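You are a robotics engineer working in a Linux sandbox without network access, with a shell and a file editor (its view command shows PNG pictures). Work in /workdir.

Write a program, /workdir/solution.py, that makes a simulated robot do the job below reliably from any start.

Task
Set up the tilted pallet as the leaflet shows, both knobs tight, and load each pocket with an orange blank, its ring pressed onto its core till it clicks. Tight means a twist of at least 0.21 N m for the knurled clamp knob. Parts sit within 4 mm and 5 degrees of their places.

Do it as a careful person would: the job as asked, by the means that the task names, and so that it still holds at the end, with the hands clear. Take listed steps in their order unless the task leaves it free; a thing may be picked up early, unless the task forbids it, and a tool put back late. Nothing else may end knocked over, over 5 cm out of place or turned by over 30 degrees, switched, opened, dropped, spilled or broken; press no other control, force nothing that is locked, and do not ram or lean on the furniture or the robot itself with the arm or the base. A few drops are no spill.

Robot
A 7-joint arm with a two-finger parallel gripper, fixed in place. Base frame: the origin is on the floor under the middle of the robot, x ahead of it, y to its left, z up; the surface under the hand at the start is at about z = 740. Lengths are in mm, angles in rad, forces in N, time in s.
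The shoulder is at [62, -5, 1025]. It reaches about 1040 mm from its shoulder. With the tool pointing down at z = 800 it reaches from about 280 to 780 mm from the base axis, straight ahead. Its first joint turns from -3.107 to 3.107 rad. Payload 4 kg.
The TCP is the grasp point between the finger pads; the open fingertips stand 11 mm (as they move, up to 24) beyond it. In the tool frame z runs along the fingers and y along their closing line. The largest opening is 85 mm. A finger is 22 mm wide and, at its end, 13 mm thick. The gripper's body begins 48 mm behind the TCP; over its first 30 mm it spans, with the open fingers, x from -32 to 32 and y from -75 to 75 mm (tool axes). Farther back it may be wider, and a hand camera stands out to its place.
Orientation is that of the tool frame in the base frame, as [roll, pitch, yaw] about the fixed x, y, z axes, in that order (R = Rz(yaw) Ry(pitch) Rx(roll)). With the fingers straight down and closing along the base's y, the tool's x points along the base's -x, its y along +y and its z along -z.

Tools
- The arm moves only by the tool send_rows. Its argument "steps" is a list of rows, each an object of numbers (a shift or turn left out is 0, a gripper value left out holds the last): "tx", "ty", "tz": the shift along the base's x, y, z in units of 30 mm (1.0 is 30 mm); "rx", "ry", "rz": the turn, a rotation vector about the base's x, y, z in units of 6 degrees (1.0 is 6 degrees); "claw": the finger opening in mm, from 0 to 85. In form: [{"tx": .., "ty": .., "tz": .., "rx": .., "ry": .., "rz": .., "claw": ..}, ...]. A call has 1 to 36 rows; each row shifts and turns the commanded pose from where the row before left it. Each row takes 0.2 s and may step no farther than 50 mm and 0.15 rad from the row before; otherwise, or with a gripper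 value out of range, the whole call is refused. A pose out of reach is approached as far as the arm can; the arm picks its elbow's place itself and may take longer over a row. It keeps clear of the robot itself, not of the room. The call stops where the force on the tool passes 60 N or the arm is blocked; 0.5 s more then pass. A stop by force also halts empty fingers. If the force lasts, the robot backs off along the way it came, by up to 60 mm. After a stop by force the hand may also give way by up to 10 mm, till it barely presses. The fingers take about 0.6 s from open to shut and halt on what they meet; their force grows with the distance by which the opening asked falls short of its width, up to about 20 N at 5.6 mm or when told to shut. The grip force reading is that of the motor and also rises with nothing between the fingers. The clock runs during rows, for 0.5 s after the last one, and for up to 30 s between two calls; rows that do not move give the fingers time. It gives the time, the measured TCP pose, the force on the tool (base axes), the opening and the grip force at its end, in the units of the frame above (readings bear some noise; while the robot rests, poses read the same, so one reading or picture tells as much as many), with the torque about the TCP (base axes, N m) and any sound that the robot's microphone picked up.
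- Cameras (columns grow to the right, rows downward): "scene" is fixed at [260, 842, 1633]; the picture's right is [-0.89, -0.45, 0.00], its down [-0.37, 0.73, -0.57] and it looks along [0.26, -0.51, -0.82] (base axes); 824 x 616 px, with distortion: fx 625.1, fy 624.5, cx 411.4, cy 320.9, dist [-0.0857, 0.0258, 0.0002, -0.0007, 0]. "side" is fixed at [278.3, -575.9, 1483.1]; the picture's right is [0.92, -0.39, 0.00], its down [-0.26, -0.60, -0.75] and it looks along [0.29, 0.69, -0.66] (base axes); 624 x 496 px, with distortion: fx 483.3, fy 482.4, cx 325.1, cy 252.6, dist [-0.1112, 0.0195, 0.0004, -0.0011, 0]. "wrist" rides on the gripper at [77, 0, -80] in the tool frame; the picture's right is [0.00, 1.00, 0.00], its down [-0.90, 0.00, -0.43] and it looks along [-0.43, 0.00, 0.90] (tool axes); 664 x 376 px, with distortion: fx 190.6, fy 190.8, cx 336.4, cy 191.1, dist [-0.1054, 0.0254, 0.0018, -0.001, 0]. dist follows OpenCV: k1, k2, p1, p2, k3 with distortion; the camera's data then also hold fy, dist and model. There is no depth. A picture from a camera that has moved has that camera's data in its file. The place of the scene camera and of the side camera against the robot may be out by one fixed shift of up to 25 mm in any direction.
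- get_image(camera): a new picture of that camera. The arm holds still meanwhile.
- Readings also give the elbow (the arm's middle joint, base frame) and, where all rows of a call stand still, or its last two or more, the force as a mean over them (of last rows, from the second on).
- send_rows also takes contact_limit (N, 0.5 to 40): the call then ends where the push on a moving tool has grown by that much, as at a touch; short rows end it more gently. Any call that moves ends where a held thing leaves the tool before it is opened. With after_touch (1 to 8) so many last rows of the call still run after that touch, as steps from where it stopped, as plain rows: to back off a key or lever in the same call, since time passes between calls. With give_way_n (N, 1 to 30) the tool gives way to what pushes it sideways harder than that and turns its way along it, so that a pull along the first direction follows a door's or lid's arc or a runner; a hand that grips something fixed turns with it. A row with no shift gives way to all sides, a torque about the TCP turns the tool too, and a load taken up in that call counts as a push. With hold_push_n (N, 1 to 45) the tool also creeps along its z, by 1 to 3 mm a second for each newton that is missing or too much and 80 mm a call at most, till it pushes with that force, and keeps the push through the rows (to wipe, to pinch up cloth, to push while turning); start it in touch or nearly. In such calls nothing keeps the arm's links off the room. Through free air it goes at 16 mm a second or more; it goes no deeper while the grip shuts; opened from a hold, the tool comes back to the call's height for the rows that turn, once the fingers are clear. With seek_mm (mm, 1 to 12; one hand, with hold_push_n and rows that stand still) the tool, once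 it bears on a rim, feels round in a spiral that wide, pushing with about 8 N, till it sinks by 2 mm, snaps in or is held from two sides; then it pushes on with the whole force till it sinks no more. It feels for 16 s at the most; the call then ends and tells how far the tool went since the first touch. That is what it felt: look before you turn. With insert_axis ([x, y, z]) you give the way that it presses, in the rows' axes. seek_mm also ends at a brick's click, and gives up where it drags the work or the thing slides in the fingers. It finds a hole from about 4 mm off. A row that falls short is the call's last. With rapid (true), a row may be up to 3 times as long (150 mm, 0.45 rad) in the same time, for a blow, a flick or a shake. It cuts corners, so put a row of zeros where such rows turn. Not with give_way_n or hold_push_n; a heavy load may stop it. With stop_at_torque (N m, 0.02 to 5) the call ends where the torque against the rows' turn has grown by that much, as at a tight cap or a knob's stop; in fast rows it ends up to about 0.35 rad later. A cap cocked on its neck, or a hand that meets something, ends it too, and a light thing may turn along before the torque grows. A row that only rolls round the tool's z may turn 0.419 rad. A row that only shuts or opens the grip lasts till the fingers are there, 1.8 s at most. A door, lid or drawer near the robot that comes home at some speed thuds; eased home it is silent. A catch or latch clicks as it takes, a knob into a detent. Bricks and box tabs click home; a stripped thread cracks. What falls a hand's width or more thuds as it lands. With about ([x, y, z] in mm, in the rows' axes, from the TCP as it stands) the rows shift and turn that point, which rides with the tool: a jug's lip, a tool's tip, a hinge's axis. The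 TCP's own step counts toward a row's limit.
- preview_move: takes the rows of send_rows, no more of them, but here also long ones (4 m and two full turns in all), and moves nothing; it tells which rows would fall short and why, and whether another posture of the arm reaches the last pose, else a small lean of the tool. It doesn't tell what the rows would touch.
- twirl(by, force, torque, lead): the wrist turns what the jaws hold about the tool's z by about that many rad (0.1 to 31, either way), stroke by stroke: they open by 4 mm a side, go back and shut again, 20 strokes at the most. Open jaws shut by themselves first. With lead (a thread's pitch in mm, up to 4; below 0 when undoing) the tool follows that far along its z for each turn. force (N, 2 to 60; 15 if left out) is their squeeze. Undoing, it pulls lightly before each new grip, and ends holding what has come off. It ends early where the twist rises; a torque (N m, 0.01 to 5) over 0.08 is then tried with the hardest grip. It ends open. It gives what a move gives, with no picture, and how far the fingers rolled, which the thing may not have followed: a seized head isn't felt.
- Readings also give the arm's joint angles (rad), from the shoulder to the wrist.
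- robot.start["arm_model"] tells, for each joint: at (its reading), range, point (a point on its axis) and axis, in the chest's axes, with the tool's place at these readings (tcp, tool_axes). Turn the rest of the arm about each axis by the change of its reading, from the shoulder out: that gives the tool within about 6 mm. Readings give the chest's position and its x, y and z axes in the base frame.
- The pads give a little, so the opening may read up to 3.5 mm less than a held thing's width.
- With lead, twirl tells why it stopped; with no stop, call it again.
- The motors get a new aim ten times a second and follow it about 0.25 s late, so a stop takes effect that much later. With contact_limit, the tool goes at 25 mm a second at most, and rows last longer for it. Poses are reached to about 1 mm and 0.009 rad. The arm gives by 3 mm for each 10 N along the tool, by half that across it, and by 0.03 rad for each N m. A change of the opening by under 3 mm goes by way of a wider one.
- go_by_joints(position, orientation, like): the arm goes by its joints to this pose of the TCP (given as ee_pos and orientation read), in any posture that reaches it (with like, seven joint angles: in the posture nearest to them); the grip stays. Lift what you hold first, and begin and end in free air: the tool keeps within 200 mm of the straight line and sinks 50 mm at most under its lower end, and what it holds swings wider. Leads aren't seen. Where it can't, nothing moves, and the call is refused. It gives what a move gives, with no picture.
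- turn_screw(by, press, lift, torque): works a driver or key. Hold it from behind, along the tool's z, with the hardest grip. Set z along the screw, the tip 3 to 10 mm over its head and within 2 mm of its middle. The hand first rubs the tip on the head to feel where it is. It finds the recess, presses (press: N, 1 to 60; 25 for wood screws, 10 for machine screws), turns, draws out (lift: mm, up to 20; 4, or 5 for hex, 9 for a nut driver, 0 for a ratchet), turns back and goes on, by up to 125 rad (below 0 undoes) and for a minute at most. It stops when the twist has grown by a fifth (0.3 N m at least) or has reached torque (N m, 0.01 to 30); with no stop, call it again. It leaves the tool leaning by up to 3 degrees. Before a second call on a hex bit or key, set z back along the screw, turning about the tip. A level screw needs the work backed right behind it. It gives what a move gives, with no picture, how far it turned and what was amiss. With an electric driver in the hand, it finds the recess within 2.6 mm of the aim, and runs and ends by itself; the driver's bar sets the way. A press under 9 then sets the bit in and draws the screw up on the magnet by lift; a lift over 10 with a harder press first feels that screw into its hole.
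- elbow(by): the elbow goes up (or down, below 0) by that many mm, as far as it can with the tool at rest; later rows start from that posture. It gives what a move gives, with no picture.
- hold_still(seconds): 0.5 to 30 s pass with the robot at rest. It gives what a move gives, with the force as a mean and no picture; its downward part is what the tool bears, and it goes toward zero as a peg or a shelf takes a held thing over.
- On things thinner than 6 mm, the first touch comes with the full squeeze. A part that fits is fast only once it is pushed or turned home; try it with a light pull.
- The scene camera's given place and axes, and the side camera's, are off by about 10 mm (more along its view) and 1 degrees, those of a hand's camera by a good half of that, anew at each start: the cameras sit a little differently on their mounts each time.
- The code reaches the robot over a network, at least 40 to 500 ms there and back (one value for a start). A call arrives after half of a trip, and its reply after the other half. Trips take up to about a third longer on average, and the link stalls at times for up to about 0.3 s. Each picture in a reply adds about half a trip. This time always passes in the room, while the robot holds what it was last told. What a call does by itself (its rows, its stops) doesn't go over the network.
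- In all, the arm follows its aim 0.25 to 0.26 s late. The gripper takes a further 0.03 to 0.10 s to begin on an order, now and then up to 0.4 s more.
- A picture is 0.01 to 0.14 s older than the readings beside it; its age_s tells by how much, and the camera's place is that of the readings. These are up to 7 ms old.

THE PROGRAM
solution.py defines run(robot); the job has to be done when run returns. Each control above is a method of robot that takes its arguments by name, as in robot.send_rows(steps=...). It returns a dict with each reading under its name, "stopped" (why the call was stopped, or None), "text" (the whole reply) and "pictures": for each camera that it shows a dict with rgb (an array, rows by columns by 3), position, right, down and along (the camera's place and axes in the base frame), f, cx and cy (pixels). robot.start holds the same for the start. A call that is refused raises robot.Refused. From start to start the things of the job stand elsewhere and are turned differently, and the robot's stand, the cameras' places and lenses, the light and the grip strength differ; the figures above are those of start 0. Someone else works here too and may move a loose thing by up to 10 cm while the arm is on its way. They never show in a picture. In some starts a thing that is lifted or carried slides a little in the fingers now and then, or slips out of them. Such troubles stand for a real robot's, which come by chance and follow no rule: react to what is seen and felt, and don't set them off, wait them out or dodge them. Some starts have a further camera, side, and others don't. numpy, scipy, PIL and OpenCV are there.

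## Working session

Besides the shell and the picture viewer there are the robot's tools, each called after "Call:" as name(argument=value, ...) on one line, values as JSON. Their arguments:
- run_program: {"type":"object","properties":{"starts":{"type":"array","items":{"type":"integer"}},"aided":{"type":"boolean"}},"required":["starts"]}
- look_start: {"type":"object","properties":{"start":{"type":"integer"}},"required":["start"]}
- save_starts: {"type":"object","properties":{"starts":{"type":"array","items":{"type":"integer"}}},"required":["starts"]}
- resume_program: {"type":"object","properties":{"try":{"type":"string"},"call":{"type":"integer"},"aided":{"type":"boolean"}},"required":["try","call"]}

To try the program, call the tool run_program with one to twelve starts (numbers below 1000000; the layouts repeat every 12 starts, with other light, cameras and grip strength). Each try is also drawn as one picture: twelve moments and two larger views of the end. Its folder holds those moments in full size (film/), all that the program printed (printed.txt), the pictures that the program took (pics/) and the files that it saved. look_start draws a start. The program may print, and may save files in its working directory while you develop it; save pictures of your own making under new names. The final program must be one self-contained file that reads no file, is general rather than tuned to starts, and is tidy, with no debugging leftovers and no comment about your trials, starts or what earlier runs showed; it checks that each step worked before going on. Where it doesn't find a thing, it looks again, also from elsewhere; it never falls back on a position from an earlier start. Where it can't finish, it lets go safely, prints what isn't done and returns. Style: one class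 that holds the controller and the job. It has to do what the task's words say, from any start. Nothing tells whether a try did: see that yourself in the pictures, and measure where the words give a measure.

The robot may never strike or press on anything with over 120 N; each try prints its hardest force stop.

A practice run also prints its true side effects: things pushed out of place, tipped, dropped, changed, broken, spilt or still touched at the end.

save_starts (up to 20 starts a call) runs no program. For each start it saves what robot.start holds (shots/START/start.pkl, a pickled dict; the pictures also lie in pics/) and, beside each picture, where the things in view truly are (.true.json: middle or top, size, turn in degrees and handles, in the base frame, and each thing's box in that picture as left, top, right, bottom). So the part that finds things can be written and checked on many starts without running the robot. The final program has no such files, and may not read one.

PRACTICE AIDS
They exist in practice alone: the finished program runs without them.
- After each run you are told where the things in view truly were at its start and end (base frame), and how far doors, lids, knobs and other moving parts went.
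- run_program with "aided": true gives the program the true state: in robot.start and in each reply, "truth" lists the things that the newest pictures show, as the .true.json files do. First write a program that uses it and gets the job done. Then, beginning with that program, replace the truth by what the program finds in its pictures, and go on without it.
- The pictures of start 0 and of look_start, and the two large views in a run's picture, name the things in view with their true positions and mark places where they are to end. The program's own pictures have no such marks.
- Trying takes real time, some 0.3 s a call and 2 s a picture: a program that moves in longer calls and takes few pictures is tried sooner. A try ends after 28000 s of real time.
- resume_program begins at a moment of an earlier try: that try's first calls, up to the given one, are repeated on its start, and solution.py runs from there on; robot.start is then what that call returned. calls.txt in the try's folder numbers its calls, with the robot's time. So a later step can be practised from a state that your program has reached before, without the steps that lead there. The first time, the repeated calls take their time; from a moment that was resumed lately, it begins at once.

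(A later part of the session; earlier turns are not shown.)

Call:
run_program(starts=[24,25,26,27,28,29,30,32,34,35], aided=true)

```text
start 24: the program ran to its end; ended at 188 s after 87 calls; force stops 0; side effects: none; picture: runs/018_start24/film.png
truly, at the start (base frame, mm): pocket plate middle [624.0, 567.0, 754.0], turned -75.0 degrees; brass spacer middle [503.0, 153.0, 748.0], turned 5.0 degrees; brass spacer middle [674.0, -17.0, 748.0], turned 161.0 degrees; orange cored blank middle [500.0, 218.0, 766.0], turned 179.0 degrees; orange cored blank middle [769.0, -60.0, 766.0], turned 77.0 degrees; orange cored blank middle [473.0, -151.0, 766.0], turned 56.0 degrees; orange cored blank middle [510.0, 37.0, 766.0], turned -170.0 degrees; orange cored blank middle [798.0, 150.0, 766.0], turned -177.0 degrees; knurled clamp knob middle [490.0, 344.0, 750.0], turned 133.0 degrees; knurled clamp knob middle [463.0, 290.0, 750.0], turned 7.0 degrees; orange blank ring middle [745.0, -148.0, 756.0], turned -125.0 degrees; orange blank ring middle [587.0, -47.0, 756.0], turned -71.0 degrees; orange blank ring middle [725.0, -283.0, 756.0], turned 33.0 degrees; orange blank ring middle [617.0, -213.0, 756.0], turned 158.0 degrees; orange blank ring middle [470.0, -241.0, 756.0], turned 8.0 degrees
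truly, at the end (base frame, mm): pocket plate middle [641.0, 200.0, 811.0], turned -90.0 degrees; brass spacer middle [680.0, 78.0, 800.0], turned -71.0 degrees; brass spacer middle [679.0, 322.0, 799.0], turned -168.0 degrees; orange cored blank middle [500.0, 218.0, 766.0], turned 179.0 degrees; orange cored blank middle [769.0, -60.0, 766.0], turned 77.0 degrees; orange cored blank middle [473.0, -151.0, 766.0], turned 56.0 degrees; orange cored blank middle [510.0, 37.0, 766.0], turned -170.0 degrees; orange cored blank middle [798.0, 150.0, 766.0], turned -177.0 degrees; knurled clamp knob middle [490.0, 344.0, 750.0], turned 133.0 degrees; knurled clamp knob middle [463.0, 290.0, 750.0], turned 7.0 degrees; orange blank ring middle [745.0, -148.0, 756.0], turned -125.0 degrees; orange blank ring middle [587.0, -47.0, 756.0], turned -71.0 degrees; orange blank ring middle [725.0, -283.0, 756.0], turned 33.0 degrees; orange blank ring middle [617.0, -213.0, 756.0], turned 158.0 degrees; orange blank ring middle [470.0, -241.0, 756.0], turned 8.0 degrees
calls 88 real 293 in calls 197 seated 3

start 25: the program ran to its end; ended at 169 s after 68 calls; force stops 0; side effects: none; picture: runs/018_start25/film.png
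truly, at the start (base frame, mm): pocket plate middle [101.0, 613.0, 754.0], turned -123.0 degrees; brass spacer middle [124.0, 368.0, 748.0], turned -42.0 degrees; brass spacer middle [265.0, 335.0, 748.0], turned 15.0 degrees; orange cored blank middle [558.0, -50.0, 766.0], turned 100.0 degrees; orange cored blank middle [534.0, 226.0, 766.0], turned 9.0 degrees; orange cored blank middle [634.0, -7.0, 766.0], turned 43.0 degrees; orange cored blank middle [767.0, 3.0, 766.0], turned -110.0 degrees; orange cored blank middle [808.0, 188.0, 766.0], turned -55.0 degrees; knurled clamp knob middle [281.0, 236.0, 750.0], turned 103.0 degrees; knurled clamp knob middle [552.0, 393.0, 750.0], turned -116.0 degrees; orange blank ring middle [568.0, 84.0, 756.0], turned -62.0 degrees; orange blank ring middle [758.0, 322.0, 756.0], turned -155.0 degrees; orange blank ring middle [699.0, 218.0, 756.0], turned -179.0 degrees; orange blank ring middle [733.0, 122.0, 756.0], turned 165.0 degrees; orange blank ring middle [388.0, 125.0, 756.0], turned 41.0 degrees
truly, at the end (base frame, mm): pocket plate middle [209.0, 506.0, 776.0], turned -96.0 degrees; brass spacer middle [496.0, 323.0, 799.0], turned -85.0 degrees; brass spacer middle [323.0, 495.0, 799.0], turned 38.0 degrees; orange cored blank middle [558.0, -50.0, 766.0], turned 100.0 degrees; orange cored blank middle [534.0, 226.0, 766.0], turned 9.0 degrees; orange cored blank middle [634.0, -7.0, 766.0], turned 43.0 degrees; orange cored blank middle [767.0, 3.0, 766.0], turned -110.0 degrees; orange cored blank middle [808.0, 188.0, 766.0], turned -55.0 degrees; knurled clamp knob middle [281.0, 236.0, 750.0], turned 103.0 degrees; knurled clamp knob middle [552.0, 393.0, 750.0], turned -116.0 degrees; orange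 blank ring middle [568.0, 84.0, 756.0], turned -62.0 degrees; orange blank ring middle [758.0, 322.0, 756.0], turned -155.0 degrees; orange blank ring middle [699.0, 218.0, 756.0], turned -179.0 degrees; orange blank ring middle [733.0, 122.0, 756.0], turned 165.0 degrees; orange blank ring middle [388.0, 125.0, 756.0], turned 41.0 degrees; leaflet middle [574.0, 641.0, 873.0], turned -35.0 degrees
calls 69 real 274 in calls 173 seated 2

start 26: the program ran to its end; ended at 945 s after 126 calls; force stops 0; side effects: none; picture: runs/018_start26/film.png
truly, at the start (base frame, mm): pocket plate middle [543.0, 538.0, 754.0], turned -5.0 degrees; brass spacer middle [358.0, 150.0, 748.0], turned 150.0 degrees; brass spacer middle [473.0, -31.0, 748.0], turned 54.0 degrees; orange cored blank middle [338.0, -135.0, 766.0], turned 100.0 degrees; orange cored blank middle [424.0, 81.0, 766.0], turned -50.0 degrees; orange cored blank middle [483.0, -274.0, 766.0], turned 89.0 degrees; orange cored blank middle [799.0, -46.0, 766.0], turned -100.0 degrees; orange cored blank middle [681.0, -95.0, 766.0], turned -50.0 degrees; knurled clamp knob middle [425.0, 360.0, 750.0], turned 45.0 degrees; knurled clamp knob middle [341.0, 236.0, 750.0], turned -59.0 degrees; orange blank ring middle [386.0, -252.0, 756.0], turned -22.0 degrees; orange blank ring middle [556.0, -74.0, 756.0], turned -108.0 degrees; orange blank ring middle [644.0, -191.0, 756.0], turned -178.0 degrees; orange blank ring middle [502.0, -177.0, 756.0], turned -169.0 degrees; orange blank ring middle [702.0, -274.0, 756.0], turned 23.0 degrees
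truly, at the end (base frame, mm): pocket plate middle [542.0, 200.0, 811.0], turned -90.0 degrees; brass spacer middle [578.0, 78.0, 799.0], turned 149.0 degrees; brass spacer middle [579.0, 322.0, 799.0], turned 85.0 degrees; orange cored blank middle [338.0, -135.0, 766.0], turned 100.0 degrees; orange cored blank middle [420.0, 143.0, 766.0], turned -45.0 degrees; orange cored blank middle [483.0, -274.0, 766.0], turned 89.0 degrees; orange cored blank middle [799.0, -46.0, 766.0], turned -100.0 degrees; orange cored blank middle [681.0, -95.0, 766.0], turned -50.0 degrees; knurled clamp knob middle [425.0, 360.0, 750.0], turned 45.0 degrees; knurled clamp knob middle [573.0, 322.0, 820.0], turned 65.0 degrees; orange blank ring middle [386.0, -252.0, 756.0], turned -22.0 degrees; orange blank ring middle [556.0, -74.0, 756.0], turned -108.0 degrees; orange blank ring middle [644.0, -191.0, 756.0], turned -178.0 degrees; orange blank ring middle [502.0, -177.0, 756.0], turned -169.0 degrees; orange blank ring middle [702.0, -274.0, 756.0], turned 23.0 degrees
calls 127 real 1101 in calls 992 seated 4

start 27: the program ran to its end; ended at 172 s after 71 calls; force stops 0; side effects: none; picture: runs/018_start27/film.png
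truly, at the start (base frame, mm): pocket plate middle [139.0, 651.0, 754.0], turned -97.0 degrees; brass spacer middle [229.0, 481.0, 748.0], turned 119.0 degrees; brass spacer middle [332.0, 558.0, 748.0], turned -69.0 degrees; orange cored blank middle [453.0, 111.0, 766.0], turned 77.0 degrees; orange cored blank middle [655.0, 275.0, 766.0], turned 133.0 degrees; orange cored blank middle [635.0, 50.0, 766.0], turned -154.0 degrees; orange cored blank middle [659.0, 154.0, 766.0], turned 8.0 degrees; orange cored blank middle [711.0, 359.0, 766.0], turned 167.0 degrees; knurled clamp knob middle [329.0, 308.0, 750.0], turned -140.0 degrees; knurled clamp knob middle [431.0, 252.0, 750.0], turned 26.0 degrees; orange blank ring middle [533.0, 30.0, 756.0], turned -157.0 degrees; orange blank ring middle [544.0, 170.0, 756.0], turned 87.0 degrees; orange blank ring middle [512.0, 528.0, 756.0], turned -76.0 degrees; orange blank ring middle [771.0, 62.0, 756.0], turned 2.0 degrees; orange blank ring middle [770.0, 235.0, 756.0], turned -161.0 degrees
truly, at the end (base frame, mm): pocket plate middle [247.0, 523.0, 773.0], turned -94.0 degrees; brass spacer middle [393.0, 496.0, 799.0], turned 59.0 degrees; brass spacer middle [567.0, 323.0, 799.0], turned -144.0 degrees; orange cored blank middle [453.0, 111.0, 766.0], turned 77.0 degrees; orange cored blank middle [655.0, 275.0, 766.0], turned 133.0 degrees; orange cored blank middle [635.0, 50.0, 766.0], turned -154.0 degrees; orange cored blank middle [659.0, 154.0, 766.0], turned 8.0 degrees; orange cored blank middle [711.0, 359.0, 766.0], turned 167.0 degrees; knurled clamp knob middle [329.0, 308.0, 750.0], turned -140.0 degrees; knurled clamp knob middle [431.0, 252.0, 750.0], turned 26.0 degrees; orange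 blank ring middle [533.0, 30.0, 756.0], turned -157.0 degrees; orange blank ring middle [544.0, 170.0, 756.0], turned 87.0 degrees; orange blank ring middle [512.0, 528.0, 756.0], turned -76.0 degrees; orange blank ring middle [771.0, 62.0, 756.0], turned 2.0 degrees; orange blank ring middle [770.0, 235.0, 756.0], turned -161.0 degrees
calls 72 real 250 in calls 170 seated 2

start 28: the program ran to its end; ended at 212 s after 84 calls; force stops 0; side effects: none; picture: runs/018_start28/film.png
truly, at the start (base frame, mm): pocket plate middle [148.0, 733.0, 754.0], turned -21.0 degrees; brass spacer middle [480.0, 558.0, 748.0], turned -89.0 degrees; brass spacer middle [528.0, 543.0, 748.0], turned 107.0 degrees; orange cored blank middle [209.0, 464.0, 766.0], turned 139.0 degrees; orange cored blank middle [599.0, 224.0, 766.0], turned 10.0 degrees; orange cored blank middle [699.0, 187.0, 766.0], turned 142.0 degrees; orange cored blank middle [831.0, 310.0, 766.0], turned 2.0 degrees; orange cored blank middle [602.0, 446.0, 766.0], turned -159.0 degrees; knurled clamp knob middle [292.0, 326.0, 750.0], turned 108.0 degrees; knurled clamp knob middle [251.0, 399.0, 750.0], turned 65.0 degrees; orange blank ring middle [523.0, 55.0, 756.0], turned 71.0 degrees; orange blank ring middle [692.0, 346.0, 756.0], turned 147.0 degrees; orange blank ring middle [620.0, 98.0, 756.0], turned 11.0 degrees; orange blank ring middle [442.0, 152.0, 756.0], turned 105.0 degrees; orange blank ring middle [506.0, 260.0, 756.0], turned -148.0 degrees
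truly, at the end (base frame, mm): pocket plate middle [170.0, 714.0, 756.0], turned -23.0 degrees; brass spacer middle [495.0, 394.0, 799.0], turned -87.0 degrees; brass spacer middle [322.0, 566.0, 799.0], turned 137.0 degrees; orange cored blank middle [209.0, 464.0, 766.0], turned 139.0 degrees; orange cored blank middle [599.0, 224.0, 766.0], turned 10.0 degrees; orange cored blank middle [699.0, 187.0, 766.0], turned 142.0 degrees; orange cored blank middle [831.0, 310.0, 766.0], turned 2.0 degrees; orange cored blank middle [602.0, 446.0, 766.0], turned -159.0 degrees; knurled clamp knob middle [292.0, 326.0, 750.0], turned 108.0 degrees; knurled clamp knob middle [251.0, 399.0, 750.0], turned 65.0 degrees; orange blank ring middle [523.0, 55.0, 756.0], turned 71.0 degrees; orange blank ring middle [692.0, 346.0, 756.0], turned 147.0 degrees; orange blank ring middle [620.0, 98.0, 756.0], turned 11.0 degrees; orange blank ring middle [442.0, 152.0, 756.0], turned 105.0 degrees; orange blank ring middle [506.0, 260.0, 756.0], turned -148.0 degrees
calls 85 real 284 in calls 202 seated 2

start 29: the program ran to its end; ended at 187 s after 80 calls; force stops 0; side effects: none; picture: runs/018_start29/film.png
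truly, at the start (base frame, mm): pocket plate middle [31.0, 681.0, 754.0], turned -147.0 degrees; brass spacer middle [116.0, 564.0, 748.0], turned -127.0 degrees; brass spacer middle [447.0, 593.0, 748.0], turned 49.0 degrees; orange cored blank middle [402.0, 143.0, 766.0], turned -112.0 degrees; orange cored blank middle [723.0, 93.0, 766.0], turned -87.0 degrees; orange cored blank middle [514.0, 110.0, 766.0], turned 65.0 degrees; orange cored blank middle [534.0, 260.0, 766.0], turned 93.0 degrees; orange cored blank middle [572.0, 435.0, 766.0], turned 177.0 degrees; knurled clamp knob middle [80.0, 422.0, 750.0], turned -160.0 degrees; knurled clamp knob middle [438.0, 523.0, 750.0], turned 28.0 degrees; orange blank ring middle [592.0, 54.0, 756.0], turned 125.0 degrees; orange blank ring middle [307.0, 258.0, 756.0], turned -45.0 degrees; orange blank ring middle [756.0, 338.0, 756.0], turned -103.0 degrees; orange blank ring middle [616.0, 154.0, 756.0], turned 159.0 degrees; orange blank ring middle [648.0, 273.0, 756.0], turned 30.0 degrees
truly, at the end (base frame, mm): pocket plate middle [117.0, 579.0, 773.0], turned -103.0 degrees; brass spacer middle [252.0, 567.0, 799.0], turned -159.0 degrees; brass spacer middle [425.0, 394.0, 799.0], turned 50.0 degrees; orange cored blank middle [402.0, 143.0, 766.0], turned -112.0 degrees; orange cored blank middle [723.0, 93.0, 766.0], turned -87.0 degrees; orange cored blank middle [514.0, 110.0, 766.0], turned 65.0 degrees; orange cored blank middle [534.0, 260.0, 766.0], turned 93.0 degrees; orange cored blank middle [572.0, 435.0, 766.0], turned 177.0 degrees; knurled clamp knob middle [80.0, 422.0, 750.0], turned -160.0 degrees; knurled clamp knob middle [438.0, 523.0, 750.0], turned 28.0 degrees;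 orange blank ring middle [592.0, 54.0, 756.0], turned 125.0 degrees; orange blank ring middle [307.0, 258.0, 756.0], turned -45.0 degrees; orange blank ring middle [756.0, 338.0, 756.0], turned -103.0 degrees; orange blank ring middle [616.0, 154.0, 756.0], turned 159.0 degrees; orange blank ring middle [648.0, 273.0, 756.0], turned 30.0 degrees
calls 81 real 285 in calls 179 seated 2

start 30: the program ran to its end; ended at 174 s after 71 calls; force stops 0; side effects: none; picture: runs/018_start30/film.png
truly, at the start (base frame, mm): pocket plate middle [598.0, 574.0, 754.0], turned 98.0 degrees; brass spacer middle [741.0, 332.0, 748.0], turned -176.0 degrees; brass spacer middle [400.0, -121.0, 748.0], turned -138.0 degrees; orange cored blank middle [374.0, 42.0, 766.0], turned -13.0 degrees; orange cored blank middle [562.0, -48.0, 766.0], turned -4.0 degrees; orange cored blank middle [383.0, -211.0, 766.0], turned 24.0 degrees; orange cored blank middle [665.0, 112.0, 766.0], turned -47.0 degrees; orange cored blank middle [656.0, -14.0, 766.0], turned -4.0 degrees; knurled clamp knob middle [448.0, 295.0, 750.0], turned 2.0 degrees; knurled clamp knob middle [426.0, 350.0, 750.0], turned 31.0 degrees; orange blank ring middle [378.0, -45.0, 756.0], turned -80.0 degrees; orange blank ring middle [459.0, -19.0, 756.0], turned -7.0 degrees; orange blank ring middle [845.0, -139.0, 756.0], turned -72.0 degrees; orange blank ring middle [535.0, -154.0, 756.0], turned -160.0 degrees; orange blank ring middle [627.0, -150.0, 756.0], turned -164.0 degrees
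truly, at the end (base frame, mm): pocket plate middle [587.0, 424.0, 787.0], turned 7.0 degrees; brass spacer middle [579.0, 79.0, 799.0], turned 138.0 degrees; brass spacer middle [579.0, 322.0, 799.0], turned -64.0 degrees; orange cored blank middle [374.0, 42.0, 766.0], turned -13.0 degrees; orange cored blank middle [562.0, -48.0, 766.0], turned -4.0 degrees; orange cored blank middle [383.0, -211.0, 766.0], turned 24.0 degrees; orange cored blank middle [665.0, 112.0, 766.0], turned -47.0 degrees; orange cored blank middle [656.0, -14.0, 766.0], turned -4.0 degrees; knurled clamp knob middle [448.0, 295.0, 750.0], turned 2.0 degrees; knurled clamp knob middle [426.0, 350.0, 750.0], turned 31.0 degrees; orange blank ring middle [378.0, -45.0, 756.0], turned -80.0 degrees; orange blank ring middle [459.0, -19.0, 756.0], turned -7.0 degrees; orange blank ring middle [845.0, -139.0, 756.0], turned -72.0 degrees; orange blank ring middle [535.0, -154.0, 756.0], turned -160.0 degrees; orange blank ring middle [627.0, -150.0, 756.0], turned -164.0 degrees; leaflet middle [867.0, 292.0, 873.0], turned -90.0 degrees
calls 72 real 274 in calls 178 seated 2

start 32: the program ran to its end; ended at 158 s after 67 calls; force stops 0; side effects: none; picture: runs/018_start32/film.png
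truly, at the start (base frame, mm): pocket plate middle [576.0, 240.0, 754.0], turned -92.0 degrees; brass spacer middle [349.0, 64.0, 748.0], turned 92.0 degrees; brass spacer middle [435.0, -163.0, 748.0], turned -144.0 degrees; orange cored blank middle [514.0, -419.0, 766.0], turned -86.0 degrees; orange cored blank middle [543.0, -335.0, 766.0], turned -113.0 degrees; orange cored blank middle [460.0, -526.0, 766.0], turned 6.0 degrees; orange cored blank middle [364.0, -566.0, 766.0], turned 116.0 degrees; orange cored blank middle [664.0, -307.0, 766.0], turned 13.0 degrees; knurled clamp knob middle [455.0, -347.0, 750.0], turned -81.0 degrees; knurled clamp knob middle [676.0, -180.0, 750.0], turned -165.0 degrees; orange blank ring middle [454.0, -655.0, 756.0], turned -85.0 degrees; orange blank ring middle [537.0, -528.0, 756.0], turned -5.0 degrees; orange blank ring middle [380.0, -379.0, 756.0], turned 69.0 degrees; orange blank ring middle [673.0, -617.0, 756.0], turned -77.0 degrees; orange blank ring middle [764.0, -435.0, 756.0], turned 67.0 degrees; leaflet middle [875.0, -151.0, 873.0], turned -86.0 degrees
truly, at the end (base frame, mm): pocket plate middle [583.0, 22.0, 807.0], turned -94.0 degrees; brass spacer middle [578.0, 22.0, 799.0], turned 62.0 degrees; brass spacer middle [579.0, -223.0, 799.0], turned -174.0 degrees; orange cored blank middle [514.0, -419.0, 766.0], turned -86.0 degrees; orange cored blank middle [543.0, -335.0, 766.0], turned -113.0 degrees; orange cored blank middle [460.0, -526.0, 766.0], turned 6.0 degrees; orange cored blank middle [364.0, -566.0, 766.0], turned 116.0 degrees; orange cored blank middle [664.0, -307.0, 766.0], turned 13.0 degrees; knurled clamp knob middle [455.0, -347.0, 750.0], turned -81.0 degrees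; knurled clamp knob middle [676.0, -180.0, 750.0], turned -165.0 degrees; orange blank ring middle [454.0, -655.0, 756.0], turned -85.0 degrees; orange blank ring middle [537.0, -528.0, 756.0], turned -5.0 degrees; orange blank ring middle [380.0, -379.0, 756.0], turned 69.0 degrees; orange blank ring middle [673.0, -617.0, 756.0], turned -77.0 degrees; orange blank ring middle [764.0, -435.0, 756.0], turned 67.0 degrees; leaflet middle [875.0, -151.0, 873.0], turned -86.0 degrees
calls 68 real 262 in calls 168 seated 2

start 34: the program ran to its end; ended at 196 s after 73 calls; force stops 0; side effects: none; picture: runs/018_start34/film.png
truly, at the start (base frame, mm): pocket plate middle [243.0, 742.0, 754.0], turned -58.0 degrees; brass spacer middle [230.0, 434.0, 748.0], turned 11.0 degrees; brass spacer middle [288.0, 332.0, 748.0], turned -15.0 degrees; orange cored blank middle [351.0, 302.0, 766.0], turned -67.0 degrees; orange cored blank middle [670.0, 76.0, 766.0], turned 20.0 degrees; orange cored blank middle [546.0, 67.0, 766.0], turned -100.0 degrees; orange cored blank middle [592.0, 153.0, 766.0], turned -163.0 degrees; orange cored blank middle [670.0, 326.0, 766.0], turned 67.0 degrees; knurled clamp knob middle [315.0, 224.0, 750.0], turned 164.0 degrees; knurled clamp knob middle [383.0, 196.0, 750.0], turned 53.0 degrees; orange blank ring middle [615.0, -26.0, 756.0], turned 42.0 degrees; orange blank ring middle [616.0, 423.0, 756.0], turned -67.0 degrees; orange blank ring middle [757.0, 258.0, 756.0], turned 46.0 degrees; orange blank ring middle [774.0, 42.0, 756.0], turned -118.0 degrees; orange blank ring middle [830.0, 122.0, 756.0], turned -179.0 degrees
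truly, at the end (base frame, mm): pocket plate middle [329.0, 646.0, 791.0], turned -58.0 degrees; brass spacer middle [393.0, 496.0, 799.0], turned -5.0 degrees; brass spacer middle [566.0, 323.0, 799.0], turned 14.0 degrees; orange cored blank middle [351.0, 302.0, 766.0], turned -67.0 degrees; orange cored blank middle [670.0, 76.0, 766.0], turned 20.0 degrees; orange cored blank middle [546.0, 67.0, 766.0], turned -100.0 degrees; orange cored blank middle [592.0, 153.0, 766.0], turned -163.0 degrees; orange cored blank middle [670.0, 326.0, 766.0], turned 67.0 degrees; knurled clamp knob middle [315.0, 224.0, 750.0], turned 164.0 degrees; knurled clamp knob middle [383.0, 196.0, 750.0], turned 53.0 degrees; orange blank ring middle [615.0, -26.0, 756.0], turned 42.0 degrees; orange blank ring middle [616.0, 423.0, 756.0], turned -67.0 degrees; orange blank ring middle [757.0, 258.0, 756.0], turned 46.0 degrees; orange blank ring middle [774.0, 42.0, 756.0], turned -118.0 degrees; orange blank ring middle [830.0, 122.0, 756.0], turned -179.0 degrees
calls 74 real 290 in calls 184 seated 2

start 35: the program ran to its end; ended at 165 s after 71 calls; force stops 0; side effects: none; picture: runs/018_start35/film.png
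truly, at the start (base frame, mm): pocket plate middle [60.0, 769.0, 754.0], turned 155.0 degrees; brass spacer middle [161.0, 400.0, 748.0], turned 55.0 degrees; brass spacer middle [281.0, 323.0, 748.0], turned 162.0 degrees; orange cored blank middle [388.0, 184.0, 766.0], turned -40.0 degrees; orange cored blank middle [516.0, 68.0, 766.0], turned -144.0 degrees; orange cored blank middle [582.0, 289.0, 766.0], turned 4.0 degrees; orange cored blank middle [750.0, 174.0, 766.0], turned 73.0 degrees; orange cored blank middle [641.0, 472.0, 766.0], turned 134.0 degrees; knurled clamp knob middle [155.0, 521.0, 750.0], turned -24.0 degrees; knurled clamp knob middle [306.0, 381.0, 750.0], turned 104.0 degrees; orange blank ring middle [551.0, 145.0, 756.0], turned -58.0 degrees; orange blank ring middle [496.0, 228.0, 756.0], turned 14.0 degrees; orange blank ring middle [557.0, 400.0, 756.0], turned -40.0 degrees; orange blank ring middle [642.0, 221.0, 756.0], turned 163.0 degrees; orange blank ring middle [698.0, 382.0, 756.0], turned 71.0 degrees
truly, at the end (base frame, mm): pocket plate middle [164.0, 693.0, 778.0], turned 102.0 degrees; brass spacer middle [288.0, 602.0, 799.0], turned 55.0 degrees; brass spacer middle [461.0, 429.0, 799.0], turned 146.0 degrees; orange cored blank middle [388.0, 184.0, 766.0], turned -40.0 degrees; orange cored blank middle [516.0, 68.0, 766.0], turned -144.0 degrees; orange cored blank middle [582.0, 289.0, 766.0], turned 4.0 degrees; orange cored blank middle [750.0, 174.0, 766.0], turned 73.0 degrees; orange cored blank middle [641.0, 472.0, 766.0], turned 134.0 degrees; knurled clamp knob middle [155.0, 521.0, 750.0], turned -24.0 degrees; knurled clamp knob middle [306.0, 381.0, 750.0], turned 104.0 degrees; orange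 blank ring middle [551.0, 145.0, 756.0], turned -58.0 degrees; orange blank ring middle [496.0, 228.0, 756.0], turned 14.0 degrees; orange blank ring middle [557.0, 400.0, 756.0], turned -40.0 degrees; orange blank ring middle [642.0, 221.0, 756.0], turned 163.0 degrees; orange blank ring middle [698.0, 382.0, 756.0], turned 71.0 degrees; leaflet middle [497.0, 745.0, 873.0], turned -51.0 degrees
calls 72 real 258 in calls 172 seated 2
```

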